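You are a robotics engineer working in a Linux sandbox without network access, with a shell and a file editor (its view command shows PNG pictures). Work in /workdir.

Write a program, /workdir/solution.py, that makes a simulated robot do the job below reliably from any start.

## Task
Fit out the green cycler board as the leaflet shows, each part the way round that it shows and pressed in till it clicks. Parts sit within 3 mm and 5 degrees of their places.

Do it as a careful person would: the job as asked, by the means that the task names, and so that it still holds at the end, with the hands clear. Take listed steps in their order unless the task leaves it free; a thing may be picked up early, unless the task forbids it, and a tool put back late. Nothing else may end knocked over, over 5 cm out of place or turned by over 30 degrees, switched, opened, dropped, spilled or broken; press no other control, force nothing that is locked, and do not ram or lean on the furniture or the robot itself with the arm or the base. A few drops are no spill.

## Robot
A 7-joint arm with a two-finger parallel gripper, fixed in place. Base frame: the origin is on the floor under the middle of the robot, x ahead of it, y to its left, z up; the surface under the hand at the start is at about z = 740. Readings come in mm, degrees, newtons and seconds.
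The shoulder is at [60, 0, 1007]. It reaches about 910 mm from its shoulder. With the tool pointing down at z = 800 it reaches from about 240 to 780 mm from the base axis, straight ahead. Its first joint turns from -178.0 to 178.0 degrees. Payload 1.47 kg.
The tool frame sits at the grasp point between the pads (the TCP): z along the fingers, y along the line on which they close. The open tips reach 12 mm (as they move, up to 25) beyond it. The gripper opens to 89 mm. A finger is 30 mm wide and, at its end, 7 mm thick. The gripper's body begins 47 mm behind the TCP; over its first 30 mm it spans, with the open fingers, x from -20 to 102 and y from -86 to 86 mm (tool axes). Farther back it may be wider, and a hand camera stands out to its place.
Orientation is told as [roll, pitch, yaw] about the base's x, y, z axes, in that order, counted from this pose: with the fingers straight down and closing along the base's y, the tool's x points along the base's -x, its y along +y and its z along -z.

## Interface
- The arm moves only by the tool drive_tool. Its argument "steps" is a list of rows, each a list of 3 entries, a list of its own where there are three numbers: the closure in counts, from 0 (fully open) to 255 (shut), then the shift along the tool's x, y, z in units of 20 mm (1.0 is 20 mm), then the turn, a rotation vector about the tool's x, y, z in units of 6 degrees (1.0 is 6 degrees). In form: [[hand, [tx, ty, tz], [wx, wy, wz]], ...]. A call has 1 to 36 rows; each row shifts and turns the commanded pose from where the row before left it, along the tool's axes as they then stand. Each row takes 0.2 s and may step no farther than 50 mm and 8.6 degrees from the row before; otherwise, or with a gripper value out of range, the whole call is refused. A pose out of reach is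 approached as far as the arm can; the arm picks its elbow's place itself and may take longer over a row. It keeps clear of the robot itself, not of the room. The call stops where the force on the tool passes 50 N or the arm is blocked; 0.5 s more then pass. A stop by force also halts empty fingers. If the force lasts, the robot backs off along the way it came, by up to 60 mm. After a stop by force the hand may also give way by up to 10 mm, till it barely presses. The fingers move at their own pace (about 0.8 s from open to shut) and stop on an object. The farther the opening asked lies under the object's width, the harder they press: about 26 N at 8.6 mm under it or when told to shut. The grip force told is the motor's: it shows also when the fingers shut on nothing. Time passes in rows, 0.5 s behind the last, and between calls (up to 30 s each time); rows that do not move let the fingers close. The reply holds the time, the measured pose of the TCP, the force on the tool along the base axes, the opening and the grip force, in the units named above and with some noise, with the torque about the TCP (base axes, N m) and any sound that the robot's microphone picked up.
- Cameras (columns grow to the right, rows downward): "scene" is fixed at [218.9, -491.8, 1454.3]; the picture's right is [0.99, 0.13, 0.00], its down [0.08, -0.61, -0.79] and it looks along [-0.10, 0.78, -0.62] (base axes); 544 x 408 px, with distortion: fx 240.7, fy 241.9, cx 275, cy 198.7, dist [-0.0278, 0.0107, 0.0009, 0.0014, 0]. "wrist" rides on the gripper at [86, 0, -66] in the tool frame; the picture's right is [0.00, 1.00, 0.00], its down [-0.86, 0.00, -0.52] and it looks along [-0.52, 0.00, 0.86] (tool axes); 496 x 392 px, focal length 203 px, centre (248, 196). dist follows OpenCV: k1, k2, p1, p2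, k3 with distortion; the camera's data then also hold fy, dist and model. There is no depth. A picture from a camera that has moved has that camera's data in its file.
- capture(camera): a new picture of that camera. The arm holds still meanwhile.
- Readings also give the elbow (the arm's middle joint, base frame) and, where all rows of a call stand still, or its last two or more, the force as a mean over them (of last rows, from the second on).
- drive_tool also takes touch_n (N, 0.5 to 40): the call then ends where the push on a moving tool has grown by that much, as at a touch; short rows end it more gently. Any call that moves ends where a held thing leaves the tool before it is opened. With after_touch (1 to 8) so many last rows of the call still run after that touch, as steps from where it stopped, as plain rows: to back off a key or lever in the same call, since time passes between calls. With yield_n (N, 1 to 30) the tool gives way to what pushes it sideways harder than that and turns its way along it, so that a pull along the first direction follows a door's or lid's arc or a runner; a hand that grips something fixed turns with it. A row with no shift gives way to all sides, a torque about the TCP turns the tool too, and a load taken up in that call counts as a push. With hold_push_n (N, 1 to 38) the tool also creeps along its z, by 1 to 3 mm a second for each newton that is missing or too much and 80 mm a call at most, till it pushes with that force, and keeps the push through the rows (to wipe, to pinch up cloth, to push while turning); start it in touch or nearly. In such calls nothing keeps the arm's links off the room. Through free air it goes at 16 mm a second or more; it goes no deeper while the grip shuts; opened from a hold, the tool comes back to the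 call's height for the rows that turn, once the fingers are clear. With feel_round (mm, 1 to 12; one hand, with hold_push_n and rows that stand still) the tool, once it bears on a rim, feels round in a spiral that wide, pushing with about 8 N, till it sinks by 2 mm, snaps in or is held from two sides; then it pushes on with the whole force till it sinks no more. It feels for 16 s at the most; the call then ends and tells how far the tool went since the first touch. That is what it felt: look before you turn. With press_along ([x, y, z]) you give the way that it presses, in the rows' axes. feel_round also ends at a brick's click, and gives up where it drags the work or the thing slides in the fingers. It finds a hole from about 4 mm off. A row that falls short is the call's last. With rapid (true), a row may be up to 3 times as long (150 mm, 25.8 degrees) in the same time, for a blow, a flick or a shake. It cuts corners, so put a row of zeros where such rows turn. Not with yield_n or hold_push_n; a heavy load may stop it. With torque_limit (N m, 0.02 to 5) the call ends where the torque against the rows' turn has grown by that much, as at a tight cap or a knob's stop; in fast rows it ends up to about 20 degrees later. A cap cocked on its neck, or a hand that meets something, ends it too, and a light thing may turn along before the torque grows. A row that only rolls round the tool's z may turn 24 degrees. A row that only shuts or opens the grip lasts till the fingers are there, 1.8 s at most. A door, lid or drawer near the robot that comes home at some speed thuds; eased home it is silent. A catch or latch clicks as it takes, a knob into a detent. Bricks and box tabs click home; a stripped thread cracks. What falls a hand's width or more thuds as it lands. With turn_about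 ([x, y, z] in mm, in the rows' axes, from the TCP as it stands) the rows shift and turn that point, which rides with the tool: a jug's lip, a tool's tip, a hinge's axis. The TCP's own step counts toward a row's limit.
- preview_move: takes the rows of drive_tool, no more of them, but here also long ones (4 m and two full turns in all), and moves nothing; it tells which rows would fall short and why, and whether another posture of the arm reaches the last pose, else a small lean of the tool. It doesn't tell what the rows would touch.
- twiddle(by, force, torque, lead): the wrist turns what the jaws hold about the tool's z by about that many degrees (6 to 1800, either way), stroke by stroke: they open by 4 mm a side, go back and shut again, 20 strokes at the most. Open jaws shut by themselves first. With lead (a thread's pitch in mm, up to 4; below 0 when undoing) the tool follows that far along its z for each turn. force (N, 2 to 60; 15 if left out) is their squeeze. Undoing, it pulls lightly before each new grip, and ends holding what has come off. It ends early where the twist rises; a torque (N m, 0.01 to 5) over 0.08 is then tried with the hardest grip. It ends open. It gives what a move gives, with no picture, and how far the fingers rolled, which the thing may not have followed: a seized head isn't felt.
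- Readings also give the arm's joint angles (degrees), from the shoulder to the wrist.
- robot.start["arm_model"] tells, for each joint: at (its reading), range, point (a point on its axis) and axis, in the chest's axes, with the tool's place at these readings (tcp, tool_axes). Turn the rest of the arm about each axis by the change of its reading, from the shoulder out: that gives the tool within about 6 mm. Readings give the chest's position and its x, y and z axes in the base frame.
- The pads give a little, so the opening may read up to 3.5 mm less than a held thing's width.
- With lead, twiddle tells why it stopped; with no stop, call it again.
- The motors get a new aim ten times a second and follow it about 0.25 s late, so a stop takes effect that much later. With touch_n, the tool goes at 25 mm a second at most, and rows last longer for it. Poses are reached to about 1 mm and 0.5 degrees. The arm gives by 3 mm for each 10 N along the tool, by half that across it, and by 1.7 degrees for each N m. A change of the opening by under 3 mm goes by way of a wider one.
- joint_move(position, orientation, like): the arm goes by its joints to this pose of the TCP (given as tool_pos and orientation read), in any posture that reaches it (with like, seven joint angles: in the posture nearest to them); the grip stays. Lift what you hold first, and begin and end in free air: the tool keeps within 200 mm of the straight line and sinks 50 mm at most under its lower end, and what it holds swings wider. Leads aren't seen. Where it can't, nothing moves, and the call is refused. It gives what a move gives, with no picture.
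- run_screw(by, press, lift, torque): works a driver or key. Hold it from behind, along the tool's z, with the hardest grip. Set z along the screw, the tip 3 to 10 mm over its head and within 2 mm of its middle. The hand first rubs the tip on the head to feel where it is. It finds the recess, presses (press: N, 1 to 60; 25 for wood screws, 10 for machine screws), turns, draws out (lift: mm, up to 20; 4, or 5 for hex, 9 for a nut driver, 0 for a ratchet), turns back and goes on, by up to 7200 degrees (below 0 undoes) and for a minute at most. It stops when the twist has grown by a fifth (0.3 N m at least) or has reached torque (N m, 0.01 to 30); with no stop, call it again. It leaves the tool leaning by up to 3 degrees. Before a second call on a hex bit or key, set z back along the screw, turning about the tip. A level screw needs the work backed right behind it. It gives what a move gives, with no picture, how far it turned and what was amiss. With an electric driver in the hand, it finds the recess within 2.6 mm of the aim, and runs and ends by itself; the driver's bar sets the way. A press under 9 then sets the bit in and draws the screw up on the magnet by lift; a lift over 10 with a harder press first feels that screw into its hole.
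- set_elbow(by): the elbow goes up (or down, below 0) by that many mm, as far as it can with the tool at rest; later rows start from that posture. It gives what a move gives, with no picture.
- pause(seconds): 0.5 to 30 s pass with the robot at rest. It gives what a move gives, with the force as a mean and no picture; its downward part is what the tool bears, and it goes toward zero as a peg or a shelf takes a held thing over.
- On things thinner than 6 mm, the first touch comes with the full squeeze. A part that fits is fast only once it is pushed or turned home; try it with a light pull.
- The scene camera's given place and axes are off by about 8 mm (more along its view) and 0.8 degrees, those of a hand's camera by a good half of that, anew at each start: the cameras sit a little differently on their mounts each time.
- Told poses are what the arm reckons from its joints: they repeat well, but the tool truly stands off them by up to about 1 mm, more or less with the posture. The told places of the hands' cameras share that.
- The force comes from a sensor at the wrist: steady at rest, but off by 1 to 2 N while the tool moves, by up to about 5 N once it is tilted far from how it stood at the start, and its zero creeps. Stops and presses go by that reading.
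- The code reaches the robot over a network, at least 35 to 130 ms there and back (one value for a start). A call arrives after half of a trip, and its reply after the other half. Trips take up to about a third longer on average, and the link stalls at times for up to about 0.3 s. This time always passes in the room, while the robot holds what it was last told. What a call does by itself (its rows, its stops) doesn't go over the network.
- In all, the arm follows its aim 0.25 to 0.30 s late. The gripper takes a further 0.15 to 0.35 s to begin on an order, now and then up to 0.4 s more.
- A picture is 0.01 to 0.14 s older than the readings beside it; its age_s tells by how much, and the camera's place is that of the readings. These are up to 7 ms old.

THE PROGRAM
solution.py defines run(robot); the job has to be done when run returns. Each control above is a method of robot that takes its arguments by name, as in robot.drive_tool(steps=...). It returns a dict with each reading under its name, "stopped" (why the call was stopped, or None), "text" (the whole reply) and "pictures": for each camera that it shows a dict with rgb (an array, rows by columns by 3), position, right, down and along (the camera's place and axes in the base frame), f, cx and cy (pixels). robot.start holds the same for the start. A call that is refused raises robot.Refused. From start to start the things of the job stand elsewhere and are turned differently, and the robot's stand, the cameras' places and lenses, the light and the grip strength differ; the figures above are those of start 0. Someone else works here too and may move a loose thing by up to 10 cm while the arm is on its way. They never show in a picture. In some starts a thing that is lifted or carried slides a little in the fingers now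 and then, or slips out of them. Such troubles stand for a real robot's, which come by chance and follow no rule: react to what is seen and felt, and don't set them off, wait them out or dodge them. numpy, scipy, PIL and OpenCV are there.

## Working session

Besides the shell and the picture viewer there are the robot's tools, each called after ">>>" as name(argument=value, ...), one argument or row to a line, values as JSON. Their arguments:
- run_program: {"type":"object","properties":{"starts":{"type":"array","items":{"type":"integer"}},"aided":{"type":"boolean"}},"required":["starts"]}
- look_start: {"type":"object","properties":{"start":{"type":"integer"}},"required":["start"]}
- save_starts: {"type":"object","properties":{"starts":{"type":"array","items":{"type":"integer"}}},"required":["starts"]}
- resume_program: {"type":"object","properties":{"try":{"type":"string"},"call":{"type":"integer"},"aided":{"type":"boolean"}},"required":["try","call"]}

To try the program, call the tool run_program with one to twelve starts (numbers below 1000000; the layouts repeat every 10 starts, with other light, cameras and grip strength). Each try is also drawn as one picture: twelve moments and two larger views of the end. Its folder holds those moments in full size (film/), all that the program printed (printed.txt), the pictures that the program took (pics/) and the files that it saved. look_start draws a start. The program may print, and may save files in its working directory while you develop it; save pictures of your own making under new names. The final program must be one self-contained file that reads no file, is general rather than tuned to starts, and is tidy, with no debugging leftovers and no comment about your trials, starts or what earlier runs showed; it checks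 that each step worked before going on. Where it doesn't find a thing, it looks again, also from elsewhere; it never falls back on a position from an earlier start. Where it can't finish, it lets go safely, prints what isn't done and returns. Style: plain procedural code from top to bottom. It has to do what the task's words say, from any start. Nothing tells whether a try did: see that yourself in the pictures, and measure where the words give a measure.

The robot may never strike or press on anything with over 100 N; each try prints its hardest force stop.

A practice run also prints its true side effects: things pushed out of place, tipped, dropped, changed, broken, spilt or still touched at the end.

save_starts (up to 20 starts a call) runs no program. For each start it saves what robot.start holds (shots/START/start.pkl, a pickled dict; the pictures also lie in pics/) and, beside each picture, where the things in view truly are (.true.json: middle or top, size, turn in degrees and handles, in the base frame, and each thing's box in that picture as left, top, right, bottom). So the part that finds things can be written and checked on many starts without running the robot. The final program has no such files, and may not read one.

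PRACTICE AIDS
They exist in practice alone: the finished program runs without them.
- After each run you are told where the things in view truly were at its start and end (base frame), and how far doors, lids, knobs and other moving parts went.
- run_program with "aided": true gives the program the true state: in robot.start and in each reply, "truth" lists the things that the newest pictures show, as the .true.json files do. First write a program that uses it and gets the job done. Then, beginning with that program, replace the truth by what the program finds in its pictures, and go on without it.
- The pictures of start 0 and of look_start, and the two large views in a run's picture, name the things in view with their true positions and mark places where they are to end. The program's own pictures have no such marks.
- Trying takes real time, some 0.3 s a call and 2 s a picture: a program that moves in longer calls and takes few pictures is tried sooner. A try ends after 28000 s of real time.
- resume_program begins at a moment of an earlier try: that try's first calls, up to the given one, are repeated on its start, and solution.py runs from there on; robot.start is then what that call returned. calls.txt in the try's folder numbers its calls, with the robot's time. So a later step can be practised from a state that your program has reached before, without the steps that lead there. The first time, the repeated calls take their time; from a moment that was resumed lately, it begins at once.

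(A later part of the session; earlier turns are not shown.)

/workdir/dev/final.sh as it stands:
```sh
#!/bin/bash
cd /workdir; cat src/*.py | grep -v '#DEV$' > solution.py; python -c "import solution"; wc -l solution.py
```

```bash
cd /workdir; dev/final.sh; python -m pyflakes solution.py; sed -n 1,420p solution.py
```

```text
2134 solution.py
"""Fits out the cycler board: finds the parts with the hand camera, stands them up where needed and presses them home.

Poses are 4 x 4 matrices in mm. The board's frame has x to the right, y to the back and z = 0 on the bench.
A part's frame has the same axes when the part is fitted, and its origin in the face that it sits on.
"""
import functools
import heapq
import itertools
from types import SimpleNamespace

import cv2
import numpy as np
from scipy import ndimage
from scipy.optimize import least_squares
from scipy.spatial import ConvexHull
from scipy.spatial.transform import Rotation

UP = np.array([0.0, 0.0, 1.0])
PRINTS = {"dark print": -0.12, "light print": 0.15}
S = SimpleNamespace()


# ---------------------------------------------------------------- poses

def unit(v):
    v = np.asarray(v, float)
    return v / np.maximum(np.linalg.norm(v, axis=-1, keepdims=True), 1e-9)


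def pose(R=None, p=(0, 0, 0)):
    T = np.eye(4)
    T[:3, :3] = np.eye(3) if R is None else R
    T[:3, 3] = p
    return T


def turn(axis, degrees):
    axis = np.eye(3)["xyz".index(axis)] if isinstance(axis, str) else unit(axis)
    return pose(Rotation.from_rotvec(axis * np.radians(degrees)).as_matrix())


def shift(x, y=0.0, z=0.0):
    return pose(p=x if np.ndim(x) else (x, y, z))


def inv(T):
    return np.linalg.inv(T)


def apply(T, points):
    return np.asarray(points, float) @ np.swapaxes(T[..., :3, :3], -1, -2) + (T[..., None, :3, 3] if T.ndim > 2 else T[:3, 3])


def angle_between(A, B):
    cosine = ((A[..., :3, :3] * B[..., :3, :3]).sum((-1, -2)) - 1) / 2
    return np.degrees(np.arccos(np.clip(cosine, -1, 1)))


def nudged(T, step):
    """T moved by a shift and a rotation vector, both in its own axes."""
    step = np.asarray(step, float)
    D = np.zeros(step.shape[:-1] + (4, 4))
    D[..., :3, :3] = Rotation.from_rotvec(step[..., 3:]).as_matrix()
    D[..., :3, 3] = step[..., :3]
    D[..., 3, 3] = 1
    return T @ D


def offset(A, B):
    """The step for which nudged(A, step) is B."""
    D = inv(A) @ B
    return np.concatenate([D[..., :3, 3], Rotation.from_matrix(D[..., :3, :3]).as_rotvec()], -1)


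# ---------------------------------------------------------------- shapes

def box(x, y, wide, deep, low, high, paint, kind="box"):
    """A block (or an upright cylinder, kind "round"); a flat one is a mark on the face that it lies in."""
    return SimpleNamespace(mid=np.array([x, y, (low + high) / 2]), half=np.array([wide, deep, high - low]) / 2, paint=paint, kind=kind)


def disc(x, y, across, low, high, paint):
    return box(x, y, across, across, low, high, paint, "round")


def spread(half, step):
    n = max(1, int(round(2 * half / step)))
    return ((np.arange(n) + 0.5) / n * 2 - 1) * half


def is_mark(piece):
    return piece.half.min() == 0


def outward(mark, body):
    k = int(np.argmin(mark.half))
    return np.eye(3)[k] * np.sign(mark.mid[k] - body.mid[k])


def edge_samples(pieces, step):
    """Rows of point, direction, the normals of the two faces that meet there, whether it shows only as an outline, and piece."""
    rows = []
    for n, b in enumerate(pieces):
        face = outward(b, pieces[0]) if is_mark(b) else None
        if b.paint in PRINTS:
            continue
        if b.kind == "round":
            for a in spread(np.pi, min(step / b.half[0], 0.8)):
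                out, along = np.array([np.cos(a), np.sin(a), 0]), np.array([-np.sin(a), np.cos(a), 0])
                for s in (1, -1) if face is None else (0,):
                    normals = (s * UP, out) if face is None else (face, face)
                    rows.append([*(b.mid + out * b.half + s * UP * b.half), *along, *normals[0], *normals[1], 0, n])
            for a in spread(np.pi, 0.2) if face is None else ():
                before, out, after = (np.array([np.cos(a + d), np.sin(a + d), 0]) for d in (-np.pi / 31, 0, np.pi / 31))
                rows += [[*(b.mid + out * b.half + z * UP), *UP, *before, *after, 1, n] for z in spread(b.half[2] - 1, step)]
            continue
        for k in range(3):
            e, u, v = np.roll(np.eye(3), -k, 0)
            if b.half[k] < 1.2:
                continue
            for su in (1, -1) if u @ b.half else (0,):
                for sv in (1, -1) if v @ b.half else (0,):
                    normals = (su * u, sv * v) if face is None else (face, face)
                    corner = b.mid + (su * u + sv * v) * b.half
                    rows += [[*(corner + t * e), *e, *normals[0], *normals[1], 0, n] for t in spread(b.half[k] - 0.8, step)]
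    return np.array(rows)


def skin_samples(pieces, step):
    """Rows of point, normal, area, face number and piece, over all outer faces."""
    rows = []
    for n, b in enumerate(pieces):
        if is_mark(b):
            continue
        for k in (2,) if b.kind == "round" else range(3):
            e, u, v = np.roll(np.eye(3), -k, 0)
            us, vs = spread(u @ b.half, step), spread(v @ b.half, step)
            area = 4 * (u @ b.half) * (v @ b.half) / len(us) / len(vs)
            rows += [[*(b.mid + s * e * b.half + i * u + j * v), *(s * e), area, n * 20 + 2 * k + (s > 0), n]
                     for s in (1, -1) for i in us for j in vs if b.kind == "box" or np.hypot(i, j) < b.half[0]]
        for a in spread(np.pi, step / b.half[0]) if b.kind == "round" else ():
            out = np.array([np.cos(a), np.sin(a), 0])
            rows += [[*(b.mid + out * b.half + z * UP), *out, step ** 2, n * 20 + 6 + int((a + np.pi) * 2), n] for z in spread(b.half[2], step)]
    rows = np.array(rows)
    for n, b in enumerate(pieces):
        if is_mark(b):
            d = np.abs(rows[:, :3] - b.mid)
            on = (d <= b.half + 0.01).all(1) & ((b.kind == "box") | (np.hypot(d[:, 0], d[:, 1]) < b.half[0]))
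            rows[on, 8] = n
    return rows


def blocks_of(pieces, inner=False):
    """Middles and half sizes of the solid pieces; a cylinder counts as the block round it, or the one inside it."""
    solid = [b for b in pieces if not is_mark(b)]
    return np.array([b.mid for b in solid]), np.array([b.half * ([0.7, 0.7, 1] if inner and b.kind == "round" else 1) for b in solid])


def corners_of(mids, halves):
    signs = np.array([(x, y, z) for x in (-1, 1) for y in (-1, 1) for z in (-1, 1)])
    return (np.reshape(mids, (-1, 1, 3)) + signs * np.reshape(halves, (-1, 1, 3))).reshape(-1, 3)


def model(pieces, step=2.5, **facts):
    return SimpleNamespace(pieces=pieces, solids=[b for b in pieces if not is_mark(b)], edges=edge_samples(pieces, step),
                           inner=blocks_of(pieces, True), corners=corners_of(*blocks_of(pieces)), **facts)


# ---------------------------------------------------------------- cameras and edges

def camera_pose(picture):
    axes = np.stack([picture["right"], picture["down"], picture["along"]], 1)
    return pose(Rotation.from_matrix(axes).as_matrix(), picture["position"])


def project(view, points):
    """Pixel and depth of points that are given in the camera's axes."""
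    depth = points[..., 2]
    return points[..., :2] / np.maximum(depth, 1e-3)[..., None] * view.f + view.centre, depth


def in_picture(view, pixels, depth, border=3):
    rows, columns = view.rgb.shape[:2]
    return (depth > 10) & (pixels.min(-1) > border) & (pixels[..., 0] < columns - 1 - border) & (pixels[..., 1] < rows - 1 - border)


def lookup(image, pixels):
    flat = np.clip(pixels.reshape(-1, 2), -9, 9999).astype(np.float32)
    padded = np.concatenate([flat, np.zeros((1024 - len(flat) % 1024, 2), np.float32)]).reshape(-1, 1024, 2)
    found = cv2.remap(image, padded, None, cv2.INTER_LINEAR, borderMode=cv2.BORDER_REPLICATE)
    return found.reshape((-1,) + image.shape[2:])[:len(flat)].reshape(pixels.shape[:-1] + image.shape[2:])


def nearest(image, pixels):
    rows, columns = image.shape[:2]
    return image[(pixels[..., 1] + 0.5).clip(0, rows - 1).astype(int), (pixels[..., 0] + 0.5).clip(0, columns - 1).astype(int)]


def blocked(points, eye, mids, halves):
    """Whether the lines from the points to the eye pass through any of these blocks, all in one frame."""
    ray = (eye - points).astype(np.float32)
    ray[np.abs(ray) < 1e-4] = 1e-4
    scale, points = 1 / ray, points.astype(np.float32)
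    start = 0.5 / np.sqrt((ray * ray).sum(-1))
    hit = np.zeros(ray.shape[:-1], bool)
    for mid, half in zip(np.float32(mids), np.float32(halves) - np.float32(0.1)):
        middle, reach = (mid - points) * scale, half * np.abs(scale)
        enter, leave = middle - reach, middle + reach
        enter = np.maximum(np.maximum(enter[..., 0], enter[..., 1]), np.maximum(enter[..., 2], start))
        hit |= enter < np.minimum(np.minimum(leave[..., 0], leave[..., 1]), np.minimum(leave[..., 2], 1))
    return hit


def edge_terms(view, shape, Ts, seen, reach):
    """For each pose in Ts and each edge sample: how many pixels off the picture's edge lies, its strength, and the slope of that
    distance to a step of the pose."""
    E = shape.edges
    M = inv(view.cam) @ Ts
    which, sample = np.nonzero(seen)
    R = M[which, :3, :3]
    point = np.einsum("nij,nj->ni", R, E[sample, :3]) + M[which, :3, 3]
    pixel, depth = project(view, point)
    plane = np.cross(point, np.einsum("nij,nj->ni", R, E[sample, 3:6]))
    normal = unit(plane[:, :2])
    steps = np.arange(-reach - 1, reach + 1.5) * (1.0 if reach > 3 else 0.7)
    slopes = lookup(view.slopes, pixel[:, None] + steps[:, None] * normal[:, None])
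    across = slopes[..., :3] * normal[:, None, :1] + slopes[..., 3:] * normal[:, None, 1:]
    strength = np.sqrt(np.maximum(2 * (across ** 2).sum(-1) - (slopes ** 2).sum(-1), 1e-9))
    inner = strength[:, 1:-1]
    peaks = np.where((inner >= strength[:, :-2]) & (inner >= strength[:, 2:]), inner / (inner + 0.03), 0)
    merit = peaks * np.exp(-0.5 * (steps[1:-1] / (0.8 * reach)) ** 2)
    best, rows = merit.argmax(1), np.arange(len(point))
    a, b, c = (strength[rows, best + k] for k in range(3))
    distance = steps[best + 1] + (steps[1] - steps[0]) * np.clip(0.5 * (c - a) / np.maximum(2 * b - a - c, 1e-6), -0.5, 0.5)
    pull = np.column_stack([normal, -(normal * point[:, :2]).sum(1) / depth]) * (view.f / depth)[:, None]
    own = np.einsum("nji,nj->ni", R, pull)
    return SimpleNamespace(which=which, sample=sample, distance=distance, weight=peaks[rows, best], pixel=pixel, normal=normal,
                           slope=np.hstack([own, np.cross(E[sample, :3], own)]), camera_slope=-np.hstack([pull, np.cross(point, pull)]))


def edges_seen(view, shape, Ts):
    """Which edge samples face the camera, at each pose, with nothing in front of them."""
    E, M = shape.edges, inv(view.cam) @ Ts
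    eye = inv(M)[:, None, :3, 3]
    pixel, depth = project(view, apply(M, E[:, :3]))
    toward = unit(eye - E[:, :3])
    one, two = (toward * E[:, 6:9]).sum(-1), (toward * E[:, 9:12]).sum(-1)
    facing = np.where(E[:, 12] > 0, one * two < 0, np.maximum(one, two) > 0.12) & (np.abs((toward * E[:, 3:6]).sum(-1)) < 0.95)
    return facing & in_picture(view, pixel, depth) & (nearest(view.depth, pixel) > depth - 3) & ~blocked(E[None, :, :3], eye, *shape.inner)


def slopes_of(rgb):
    smooth = cv2.GaussianBlur(np.sqrt(rgb.astype(np.float32) / 255), (0, 0), 0.7)
    grey = smooth.mean(2, keepdims=True)
    smooth = grey + 1.6 * (smooth - grey)
    return np.dstack([cv2.Scharr(smooth, cv2.CV_32F, 1, 0), cv2.Scharr(smooth, cv2.CV_32F, 0, 1)]) / 32


def refine(views, shape, Ts, reaches, prior=None):
    """Moves each pose until the shape's edges lie on those in the views. prior is a pose and the weights of a step from it."""
    damping = np.diag([0.05] * 3 + [8.0] * 3)
    for n, reach in enumerate(reaches):
        if n % 3 == 0:
            seen = [edges_seen(view, shape, Ts) for view in views]
        H, g = np.tile(damping * reach, (len(Ts), 1, 1)), np.zeros((len(Ts), 6))
        for view, mask in zip(views, seen):
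            if mask.any():
                t = edge_terms(view, shape, Ts, mask, reach)
                weighted = t.slope * (t.weight ** 2 / (1 + (t.distance / (0.4 * reach)) ** 2) ** 2)[:, None]
                present, first = np.unique(t.which, return_index=True)
                H[present] += np.add.reduceat(weighted[:, :, None] * t.slope[:, None], first)
                g[present] += np.add.reduceat(weighted * t.distance[:, None], first)
        if prior is not None:
            H += prior[1]
            g += offset(Ts, prior[0]) @ prior[1]
        Ts = nudged(Ts, np.linalg.solve(H, g[..., None])[..., 0])
    return Ts


def edge_support(views, shape, Ts):
    """For each pose, how many of its edge samples are borne out by the views, and how many should show."""
    found, count = np.zeros(len(Ts)), np.zeros(len(Ts))
    for view in views:
        seen = edges_seen(view, shape, Ts)
        if seen.any():
            t = edge_terms(view, shape, Ts, seen, 2)
            found += np.bincount(t.which, np.minimum(1, 1.5 * t.weight) * np.exp(-0.5 * (t.distance / 0.6) ** 2), len(Ts))
            count += seen.sum(1)
    return found, count


# ---------------------------------------------------------------- the hand

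def fingertip(opening):
    """How far the tips reach beyond the TCP: the fingers swing on 55 mm links."""
    return np.sqrt(55 ** 2 - (opening / 2 - 9) ** 2) - 29.9


def finger_outlines(opening):
    """Half width and outline (y and z in the tool's frame) of a finger's plate, its rib, and its two links."""
    y, z = opening / 2, fingertip(opening)
    return [(15, [(y, z), (y + 6.3, z), (y + 6.3, z - 40), (y, z - 40)]),
            (8.5, [(y + 6, z - 11.5), (y + 14, z - 11.5), (y + 14, z - 42), (y + 6, z - 42)]),
            (18, [(y + 3, z - 44), (y + 14, z - 38), (y + 34, z - 60), (42, -95), (12, -76)]),
            (9, [(y + 14, z - 40), (y + 33, z - 56), (y + 47, z - 75), (45, -95), (35, -70)])]


def hand_depths(view):
    """A depth picture of the hand, to tell what it hides."""
    depths = np.full(view.rgb.shape[:2], 1e6, np.float32)
    to_camera = inv(view.cam) @ view.tool
    for wide, outline in finger_outlines(view.opening)[::-1]:
        for side in (1, -1):
            pixel, _ = project(view, apply(to_camera, [(x, side * y, z) for x in (-wide, wide) for y, z in outline]))
            cv2.fillConvexPoly(depths, cv2.convexHull(np.int32(pixel.round())), 1.0)
    pixel, _ = project(view, apply(to_camera, (22, 0, -47)))
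    depths[int(pixel[1]):] = 1
    return cv2.erode(depths, np.ones((5, 5), np.uint8))


# ---------------------------------------------------------------- the board

COLUMNS = (-125, -75, -25, 25)
HEIGHT_TRUST = 5


def board_pieces():
    pieces = [box(0, 0, 309.6, 159.6, 14.4, 16, "board"), box(0, 0, 329.5, 174, 0, 5.5, "steel")]
    for x in COLUMNS:
        pieces += [box(x, 45, 30.6, 30.6, 16, 27.2, "black"), box(x, -8, 35.6, 14.8, 16, 28.2, "black"), box(x, -55, 26.2, 18.4, 16, 25.2, "white"),
                   box(x, -55, 18.5, 8, 25.2, 25.2, "black"), box(x, 54, 7.5, 2, 27.2, 27.2, "black")]
        pieces += [box(x + 8 * s, 42, 2, 7.5, 27.2, 27.2, "black") for s in (1, -1)]
        pieces += [box(x + 8.5 * s, -8, 8.8, 2.7, 28.2, 28.2, "black") for s in (1, -1)]
    pieces += [box(105, 47, 57.6, 35.7, 16, 24.2, "black"), box(105, -6, 50.3, 20.3, 16, 24.3, "white"), box(105, -6, 33, 3.2, 24.3, 24.3, "black")]
    for x in (80, 130):
        pieces += [box(x, -53, 16.3, 16.3, 16, 23.1, "steel"), disc(x, -53, 5.4, 23.1, 34, "steel")]
    return pieces


BOARD = model(board_pieces(), 3)
ROUGH_BOARD = model([b for b in board_pieces() if not is_mark(b) and b.kind == "box"], 7)


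def from_above(view, points, image):
    """What a picture shows at these places in the room, and whether it shows them at all."""
    local = apply(inv(view.cam), points)
    if view.lens is not None:
        r2 = ((local[..., :2] / np.maximum(local[..., 2:], 1e-3)) ** 2).sum(-1, keepdims=True).clip(0, 4)
        local[..., :2] *= 1 + view.lens[0] * r2 + view.lens[1] * r2 ** 2
    pixel, depth = project(view, local)
    return lookup(image, pixel), in_picture(view, pixel, depth) & (nearest(view.depth, pixel) > depth - 3)


def search_board(views, height, middle, span, cell):
    """The board's rough pose from its pattern of green, black and white, and the share of that pattern that was seen."""
    grid = np.arange(-span, span + 1, cell, dtype=float)
    points = np.dstack([*np.meshgrid(grid + middle[0], grid + middle[1]), np.full((len(grid),) * 2, height + 22.0)])
    total, count = np.zeros(points.shape[:2] + (2,), np.float32), np.zeros(points.shape[:2], np.float32)
    for view in views:
        rgb = np.log(view.rgb.astype(np.float32) + 8)
        green = np.clip((rgb[..., 1] - np.maximum(rgb[..., 0], rgb[..., 2]) - 0.16) / 0.1, -1, 1)
        light = np.clip((rgb.mean(2) - np.median(rgb.mean(2)) + 0.3) / 0.4, -1, 1) * (1 - green) / 2
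        found, seen = from_above(view, points, np.dstack([green, light]))
        total += found * seen[..., None]
        count += seen
    total /= np.maximum(count, 1)[..., None]
    local = np.arange(-int(205 / cell), int(205 / cell) + 1) * float(cell)
    x, y = np.meshgrid(local, local)
    best = (-1, None)
    for yaw in np.arange(0, 360, 3.0):
        u, v = apply(turn("z", -yaw), np.dstack([x, y, 0 * x])).transpose(2, 0, 1)[:2]
        pattern = np.zeros(x.shape + (2,), np.float32)
        pattern[(abs(u) < 182) & (abs(v) < 105), 0] = -1
        for b in ROUGH_BOARD.pieces[:1] + ROUGH_BOARD.pieces[2:]:
            inside = (abs(u - b.mid[0]) < b.half[0]) & (abs(v - b.mid[1]) < b.half[1])
            pattern[inside] = {"board": (1, 0), "black": (-1.5, -1.5)}.get(b.paint, (-1.5, 2))
        score = sum(cv2.filter2D(total[..., k], -1, pattern[..., k], borderType=cv2.BORDER_CONSTANT) for k in (0, 1)) / np.abs(pattern).sum()
        if score.max() > best[0]:
            row, column = np.unravel_index(score.argmax(), score.shape)
            best = (float(score.max()), shift(points[row, column] - 22 * UP) @ turn("z", yaw))
    return best[1], best[0]


def board_in_view(view, rough):
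    """The board's pose by one picture alone, and the share of its edges that the picture bears out."""
    view.slopes, (rough, _) = slopes_of(view.rgb), search_board([view], rough[2, 3], rough[:2, 3], 240, 3)
    toward = unit(view.cam[:3, 3] - rough[:3, 3])
    Ts = np.array([shift(toward * d) @ rough @ shift(x, y) for d in (-14, -7, 0, 7, 14) for x, y in ((0, 0), (4, 0), (-4, 0), (0, 4), (0, -4))])
    Ts = refine([view], ROUGH_BOARD, Ts, [9, 9, 7, 5, 4, 3])
    found, count = edge_support([view], ROUGH_BOARD, Ts)
    Ts = refine([view], BOARD, Ts[[np.argmax(found)]], [3, 2, 2])
    found, count = edge_support([view], BOARD, Ts)
    return Ts[0], found[0] / max(count[0], 200)


def calibrate(views, boards, height):
    """The board's level pose, and the correction to the hand camera's told place, that agree with the board's pose in each view."""
    corners = np.array([(x, y, 22) for x in (-140, 140) for y in (-65, 65)], float)
    seen = [apply(inv(view.cam) @ T, corners) for view, T in zip(views, boards)]

    def unpack(x):
        return shift(x[:3]) @ turn("z", x[3]), nudged(np.eye(4), x[4:])

    def misfit(x):
        board, mount = unpack(x)
        gaps = [(apply(view.told @ mount, points) - apply(board, corners)).ravel() for view, points in zip(views, seen)]
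        return np.concatenate(gaps + [x[4:7] / 20, x[7:] * 3, [(x[2] - height) / 5]])

    first = np.r_[boards[0][:3, 3], np.degrees(np.arctan2(boards[0][1, 0], boards[0][0, 0])), np.zeros(6)]
    board, mount = unpack(least_squares(misfit, first, loss="soft_l1", x_scale=[1] * 7 + [0.005] * 3).x)
    free = [0, 1, 2, 5, 6, 7, 8, 9, 10, 11]
    for reach in (4, 3, 3, 2, 2, 2):
        H, g = np.eye(12) * 0.02, np.zeros(12)
        H[2, 2], g[2] = HEIGHT_TRUST, HEIGHT_TRUST * (height - board[2, 3])
        for view in views:
            view.cam = view.told @ mount
            t = edge_terms(view, BOARD, board[None], edges_seen(view, BOARD, board[None]), reach)
            J = np.hstack([t.slope, t.camera_slope])
            weighted = J * (t.weight ** 2 / (1 + (t.distance / (0.4 * reach)) ** 2) ** 2)[:, None]
            H += weighted.T @ J
python3.13: No module named pyflakes
```

>>> run_program(
  starts=[90,91,92,93,94],
)

```text
start 90: the program ran to its end; ended at 1140 s after 790 calls; force stops 0; side effects: none; picture: runs/061_start90/film.png
truly, at the start (base frame, mm): blue relay middle [356.0, 183.0, 758.0], turned -150.0 degrees; red fuse middle [298.0, 560.0, 744.0], turned 23.0 degrees; terminal block middle [413.0, 34.0, 753.0], turned -2.0 degrees; grey relay middle [234.0, 299.0, 758.0], turned 116.0 degrees; yellow fuse middle [429.0, 125.0, 747.0], turned -2.0 degrees; terminal block middle [702.0, 127.0, 751.0], turned -126.0 degrees; grey relay middle [269.0, 182.0, 758.0], turned 54.0 degrees; blue fuse middle [343.0, 646.0, 744.0], turned 179.0 degrees; terminal block middle [772.0, 214.0, 753.0], turned 15.0 degrees; blue relay middle [363.0, 563.0, 758.0], turned 97.0 degrees; green fuse middle [78.0, 477.0, 744.0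], turned -49.0 degrees; terminal block middle [259.0, 251.0, 753.0], turned 84.0 degrees; converter module middle [623.0, 112.0, 760.0], turned -48.0 degrees; display module middle [371.0, 89.0, 750.0], turned 111.0 degrees; red knob middle [387.0, 237.0, 764.0], turned 146.0 degrees; white knob middle [399.0, 321.0, 764.0], turned -23.0 degrees
truly, at the end (base frame, mm): blue relay middle [366.0, 391.0, 776.0], turned -45.0 degrees; red fuse middle [328.0, 354.0, 774.0], turned -45.0 degrees; terminal block middle [330.0, 285.0, 771.0], turned -45.0 degrees; grey relay middle [436.0, 320.0, 776.0], turned -46.0 degrees; yellow fuse middle [363.0, 318.0, 774.0], turned 135.0 degrees; terminal block middle [401.0, 214.0, 771.0], turned -45.0 degrees; grey relay middle [401.0, 356.0, 776.0], turned -45.0 degrees; blue fuse middle [398.0, 283.0, 774.0], turned 135.0 degrees; terminal block middle [366.0, 250.0, 771.0], turned -44.0 degrees; blue relay middle [472.0, 285.0, 776.0], turned -46.0 degrees; green fuse middle [434.0, 247.0, 774.0], turned 135.0 degrees; terminal block middle [295.0, 320.0, 771.0], turned -45.0 degrees; converter module middle [530.0, 230.0, 768.0], turned -45.0 degrees; display module middle [492.0, 192.0, 769.0], turned -45.0 degrees; red knob middle [441.0, 177.0, 772.0], turned -116.0 degrees; white knob middle [477.0, 141.0, 772.0], turned -64.0 degrees

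start 91: the program ran to its end; ended at 3060 s after 1912 calls; force stops 1, the hardest at 50 N; side effects: none; picture: runs/061_start91/film.png
truly, at the start (base frame, mm): blue relay middle [334.0, 633.0, 758.0], turned 33.0 degrees; red fuse middle [397.0, 209.0, 744.0], turned -90.0 degrees; terminal block middle [775.0, 19.0, 753.0], turned -172.0 degrees; grey relay middle [145.0, 472.0, 758.0], turned -175.0 degrees; yellow fuse middle [377.0, 254.0, 748.0], turned -26.0 degrees; terminal block middle [369.0, 157.0, 753.0], turned -145.0 degrees; grey relay middle [325.0, 197.0, 758.0], turned 172.0 degrees; blue fuse middle [377.0, 395.0, 748.0], turned -168.0 degrees; terminal block middle [431.0, 139.0, 753.0], turned -72.0 degrees; blue relay middle [279.0, 271.0, 758.0], turned 164.0 degrees; green fuse middle [384.0, 544.0, 744.0], turned -112.0 degrees; terminal block middle [493.0, 94.0, 753.0], turned -147.0 degrees; converter module middle [781.0, 95.0, 760.0], turned -131.0 degrees; display module middle [508.0, 16.0, 750.0], turned -59.0 degrees; red knob middle [698.0, -6.0, 765.0], turned -10.0 degrees; white knob middle [665.0, -25.0, 765.0], turned -27.0 degrees
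truly, at the end (base frame, mm): blue relay middle [436.0, 391.0, 776.0], turned -45.0 degrees; red fuse middle [399.0, 353.0, 774.0], turned 135.0 degrees; terminal block middle [436.0, 250.0, 771.0], turned -45.0 degrees; grey relay middle [507.0, 320.0, 776.0], turned -45.0 degrees; yellow fuse middle [452.0, 329.0, 772.0], turned 105.0 degrees; terminal block middle [401.0, 285.0, 771.0], turned -45.0 degrees; grey relay middle [471.0, 356.0, 776.0], turned -45.0 degrees; blue fuse middle [470.0, 283.0, 774.0], turned 135.0 degrees; terminal block middle [366.0, 320.0, 771.0], turned -45.0 degrees; blue relay middle [542.0, 285.0, 776.0], turned -45.0 degrees; green fuse middle [505.0, 247.0, 774.0], turned -45.0 degrees; terminal block middle [472.0, 214.0, 771.0], turned -45.0 degrees; converter module middle [782.0, 79.0, 761.0], turned -147.0 degrees; display module middle [563.0, 192.0, 768.0], turned -44.0 degrees; red knob middle [512.0, 177.0, 772.0], turned 2.0 degrees; white knob middle [547.0, 141.0, 772.0], turned -53.0 degrees
Not done: the yellow fuse at x = -75, y = -8 mm on the board.
Not done: the converter at x = 105, y = 47 mm on the board.
Not done: the heat sink at x = 105, y = 47 mm on the board.

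start 92: the program ran to its end; ended at 1462 s after 971 calls; force stops 0; side effects: none; picture: runs/061_start92/film.png
truly, at the start (base frame, mm): blue relay middle [430.0, 118.0, 758.0], turned -175.0 degrees; red fuse middle [216.0, 311.0, 744.0], turned -93.0 degrees; terminal block middle [514.0, 40.0, 753.0], turned 15.0 degrees; grey relay middle [299.0, 251.0, 758.0], turned -131.0 degrees; yellow fuse middle [169.0, 339.0, 744.0], turned -37.0 degrees; terminal block middle [484.0, 70.0, 753.0], turned -7.0 degrees; grey relay middle [337.0, 362.0, 758.0], turned 130.0 degrees; blue fuse middle [387.0, 584.0, 744.0], turned 129.0 degrees; terminal block middle [718.0, -35.0, 753.0], turned -82.0 degrees; blue relay middle [153.0, 479.0, 758.0], turned 89.0 degrees; green fuse middle [122.0, 413.0, 744.0], turned 142.0 degrees; terminal block middle [382.0, 225.0, 753.0], turned 136.0 degrees; converter module middle [699.0, 144.0, 760.0], turned -45.0 degrees; display module middle [606.0, 147.0, 752.0], turned 52.0 degrees; red knob middle [533.0, 175.0, 764.0], turned -107.0 degrees; white knob middle [499.0, 276.0, 764.0], turned -49.0 degrees
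truly, at the end (base frame, mm): blue relay middle [542.0, 285.0, 776.0], turned -45.0 degrees; red fuse middle [399.0, 354.0, 774.0], turned 135.0 degrees; terminal block middle [366.0, 320.0, 771.0], turned -45.0 degrees; grey relay middle [472.0, 356.0, 776.0], turned -45.0 degrees; yellow fuse middle [434.0, 318.0, 774.0], turned 135.0 degrees; terminal block middle [436.0, 250.0, 771.0], turned -45.0 degrees; grey relay middle [507.0, 320.0, 776.0], turned -46.0 degrees; blue fuse middle [470.0, 283.0, 774.0], turned 135.0 degrees; terminal block middle [472.0, 214.0, 771.0], turned -45.0 degrees; blue relay middle [437.0, 391.0, 776.0], turned -45.0 degrees; green fuse middle [505.0, 247.0, 774.0], turned 135.0 degrees; terminal block middle [401.0, 285.0, 771.0], turned -45.0 degrees; converter module middle [600.0, 230.0, 768.0], turned -45.0 degrees; display module middle [563.0, 192.0, 768.0], turned -45.0 degrees; red knob middle [512.0, 177.0, 772.0], turned 112.0 degrees; white knob middle [547.0, 141.0, 772.0], turned 1.0 degrees

start 93: the program ran to its end; ended at 1449 s after 964 calls; force stops 0; side effects: none; picture: runs/061_start93/film.png
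truly, at the start (base frame, mm): blue relay middle [375.0, 102.0, 758.0], turned 56.0 degrees; red fuse middle [491.0, 11.0, 744.0], turned 126.0 degrees; terminal block middle [812.0, -152.0, 753.0], turned -60.0 degrees; grey relay middle [455.0, 446.0, 758.0], turned -4.0 degrees; yellow fuse middle [324.0, 128.0, 744.0], turned 139.0 degrees; terminal block middle [531.0, -34.0, 753.0], turned -20.0 degrees; grey relay middle [221.0, 229.0, 758.0], turned 134.0 degrees; blue fuse middle [386.0, 206.0, 747.0], turned -24.0 degrees; terminal block middle [598.0, -133.0, 753.0], turned 30.0 degrees; blue relay middle [263.0, 190.0, 758.0], turned -151.0 degrees; green fuse middle [431.0, 56.0, 744.0], turned 109.0 degrees; terminal block middle [728.0, 40.0, 748.0], turned -127.0 degrees; converter module middle [769.0, 3.0, 760.0], turned -45.0 degrees; display module middle [916.0, 63.0, 750.0], turned 143.0 degrees; red knob middle [568.0, -73.0, 748.0], turned -167.0 degrees; white knob middle [631.0, -172.0, 748.0], turned 58.0 degrees
truly, at the end (base frame, mm): blue relay middle [507.0, 249.0, 776.0], turned -45.0 degrees; red fuse middle [470.0, 212.0, 774.0], turned 135.0 degrees; terminal block middle [507.0, 108.0, 771.0], turned -45.0 degrees; grey relay middle [578.0, 179.0, 776.0], turned -45.0 degrees; yellow fuse middle [505.0, 177.0, 774.0], turned 135.0 degrees; terminal block middle [472.0, 144.0, 771.0], turned -45.0 degrees; grey relay middle [543.0, 215.0, 776.0], turned -44.0 degrees; blue fuse middle [540.0, 141.0, 774.0], turned 135.0 degrees; terminal block middle [436.0, 179.0, 771.0], turned -45.0 degrees; blue relay middle [613.0, 144.0, 776.0], turned -46.0 degrees; green fuse middle [576.0, 106.0, 774.0], turned 135.0 degrees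; terminal block middle [542.0, 73.0, 771.0], turned -45.0 degrees; converter module middle [671.0, 88.0, 768.0], turned -45.0 degrees; display module middle [926.0, 68.0, 749.0], turned 158.0 degrees; red knob middle [583.0, 35.0, 772.0], turned -134.0 degrees; white knob middle [618.0, 0.0, 772.0], turned 65.0 degrees
Not done: the display at x = 105, y = -6 mm on the board.

start 94: the program ran to its end; ended at 1475 s after 928 calls; force stops 0; side effects: none; picture: runs/061_start94/film.png
truly, at the start (base frame, mm): blue relay middle [84.0, 486.0, 758.0], turned -132.0 degrees; red fuse middle [421.0, 104.0, 744.0], turned 123.0 degrees; terminal block middle [463.0, 68.0, 753.0], turned -94.0 degrees; grey relay middle [226.0, 564.0, 758.0], turned 173.0 degrees; yellow fuse middle [267.0, 286.0, 744.0], turned -83.0 degrees; terminal block middle [586.0, 112.0, 753.0], turned -159.0 degrees; grey relay middle [314.0, 210.0, 758.0], turned 41.0 degrees; blue fuse middle [256.0, 215.0, 744.0], turned -149.0 degrees; terminal block middle [620.0, 145.0, 751.0], turned 153.0 degrees; blue relay middle [378.0, 612.0, 758.0], turned -142.0 degrees; green fuse middle [303.0, 336.0, 746.0], turned -135.0 degrees; terminal block middle [364.0, 157.0, 753.0], turned -20.0 degrees; converter module middle [810.0, 195.0, 750.0], turned 42.0 degrees; display module middle [634.0, -117.0, 749.0], turned 50.0 degrees; red knob middle [597.0, 65.0, 765.0], turned -120.0 degrees; white knob middle [469.0, 238.0, 764.0], turned -113.0 degrees
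truly, at the end (base frame, mm): blue relay middle [401.0, 356.0, 776.0], turned -45.0 degrees; red fuse middle [364.0, 318.0, 774.0], turned 135.0 degrees; terminal block middle [401.0, 214.0, 771.0], turned -45.0 degrees; grey relay middle [472.0, 285.0, 776.0], turned -45.0 degrees; yellow fuse middle [398.0, 283.0, 774.0], turned 135.0 degrees; terminal block middle [366.0, 250.0, 771.0], turned -45.0 degrees; grey relay middle [436.0, 321.0, 776.0], turned -44.0 degrees; blue fuse middle [434.0, 247.0, 774.0], turned 135.0 degrees; terminal block middle [436.0, 179.0, 771.0], turned -45.0 degrees; blue relay middle [507.0, 250.0, 776.0], turned -44.0 degrees; green fuse middle [470.0, 212.0, 774.0], turned 135.0 degrees; terminal block middle [330.0, 285.0, 771.0], turned -45.0 degrees; converter module middle [565.0, 194.0, 768.0], turned -45.0 degrees; display module middle [527.0, 157.0, 769.0], turned -45.0 degrees; red knob middle [477.0, 141.0, 772.0], turned 112.0 degrees; white knob middle [512.0, 106.0, 772.0], turned -117.0 degrees
```

```bash
cd /workdir; ls runs/061_start91 runs/061_start93; ls runs/061_start91/pics | wc -l; ls runs/061_start93/pics | wc -l; cat runs/061_start93/printed.txt; head -5 runs/061_start93/calls.txt
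```

```text
runs/061_start91:
calls.txt
film
film.png
pics
printed.txt
solution.py

runs/061_start93:
calls.txt
film
film.png
pics
printed.txt
solution.py
502
278
Not done: the display at x = 105, y = -6 mm on the board.
1 3.7 s joint_move
2 6.6 s joint_move
3 9.4 s joint_move
4 10.2 s drive_tool
5 10.3 s capture
```

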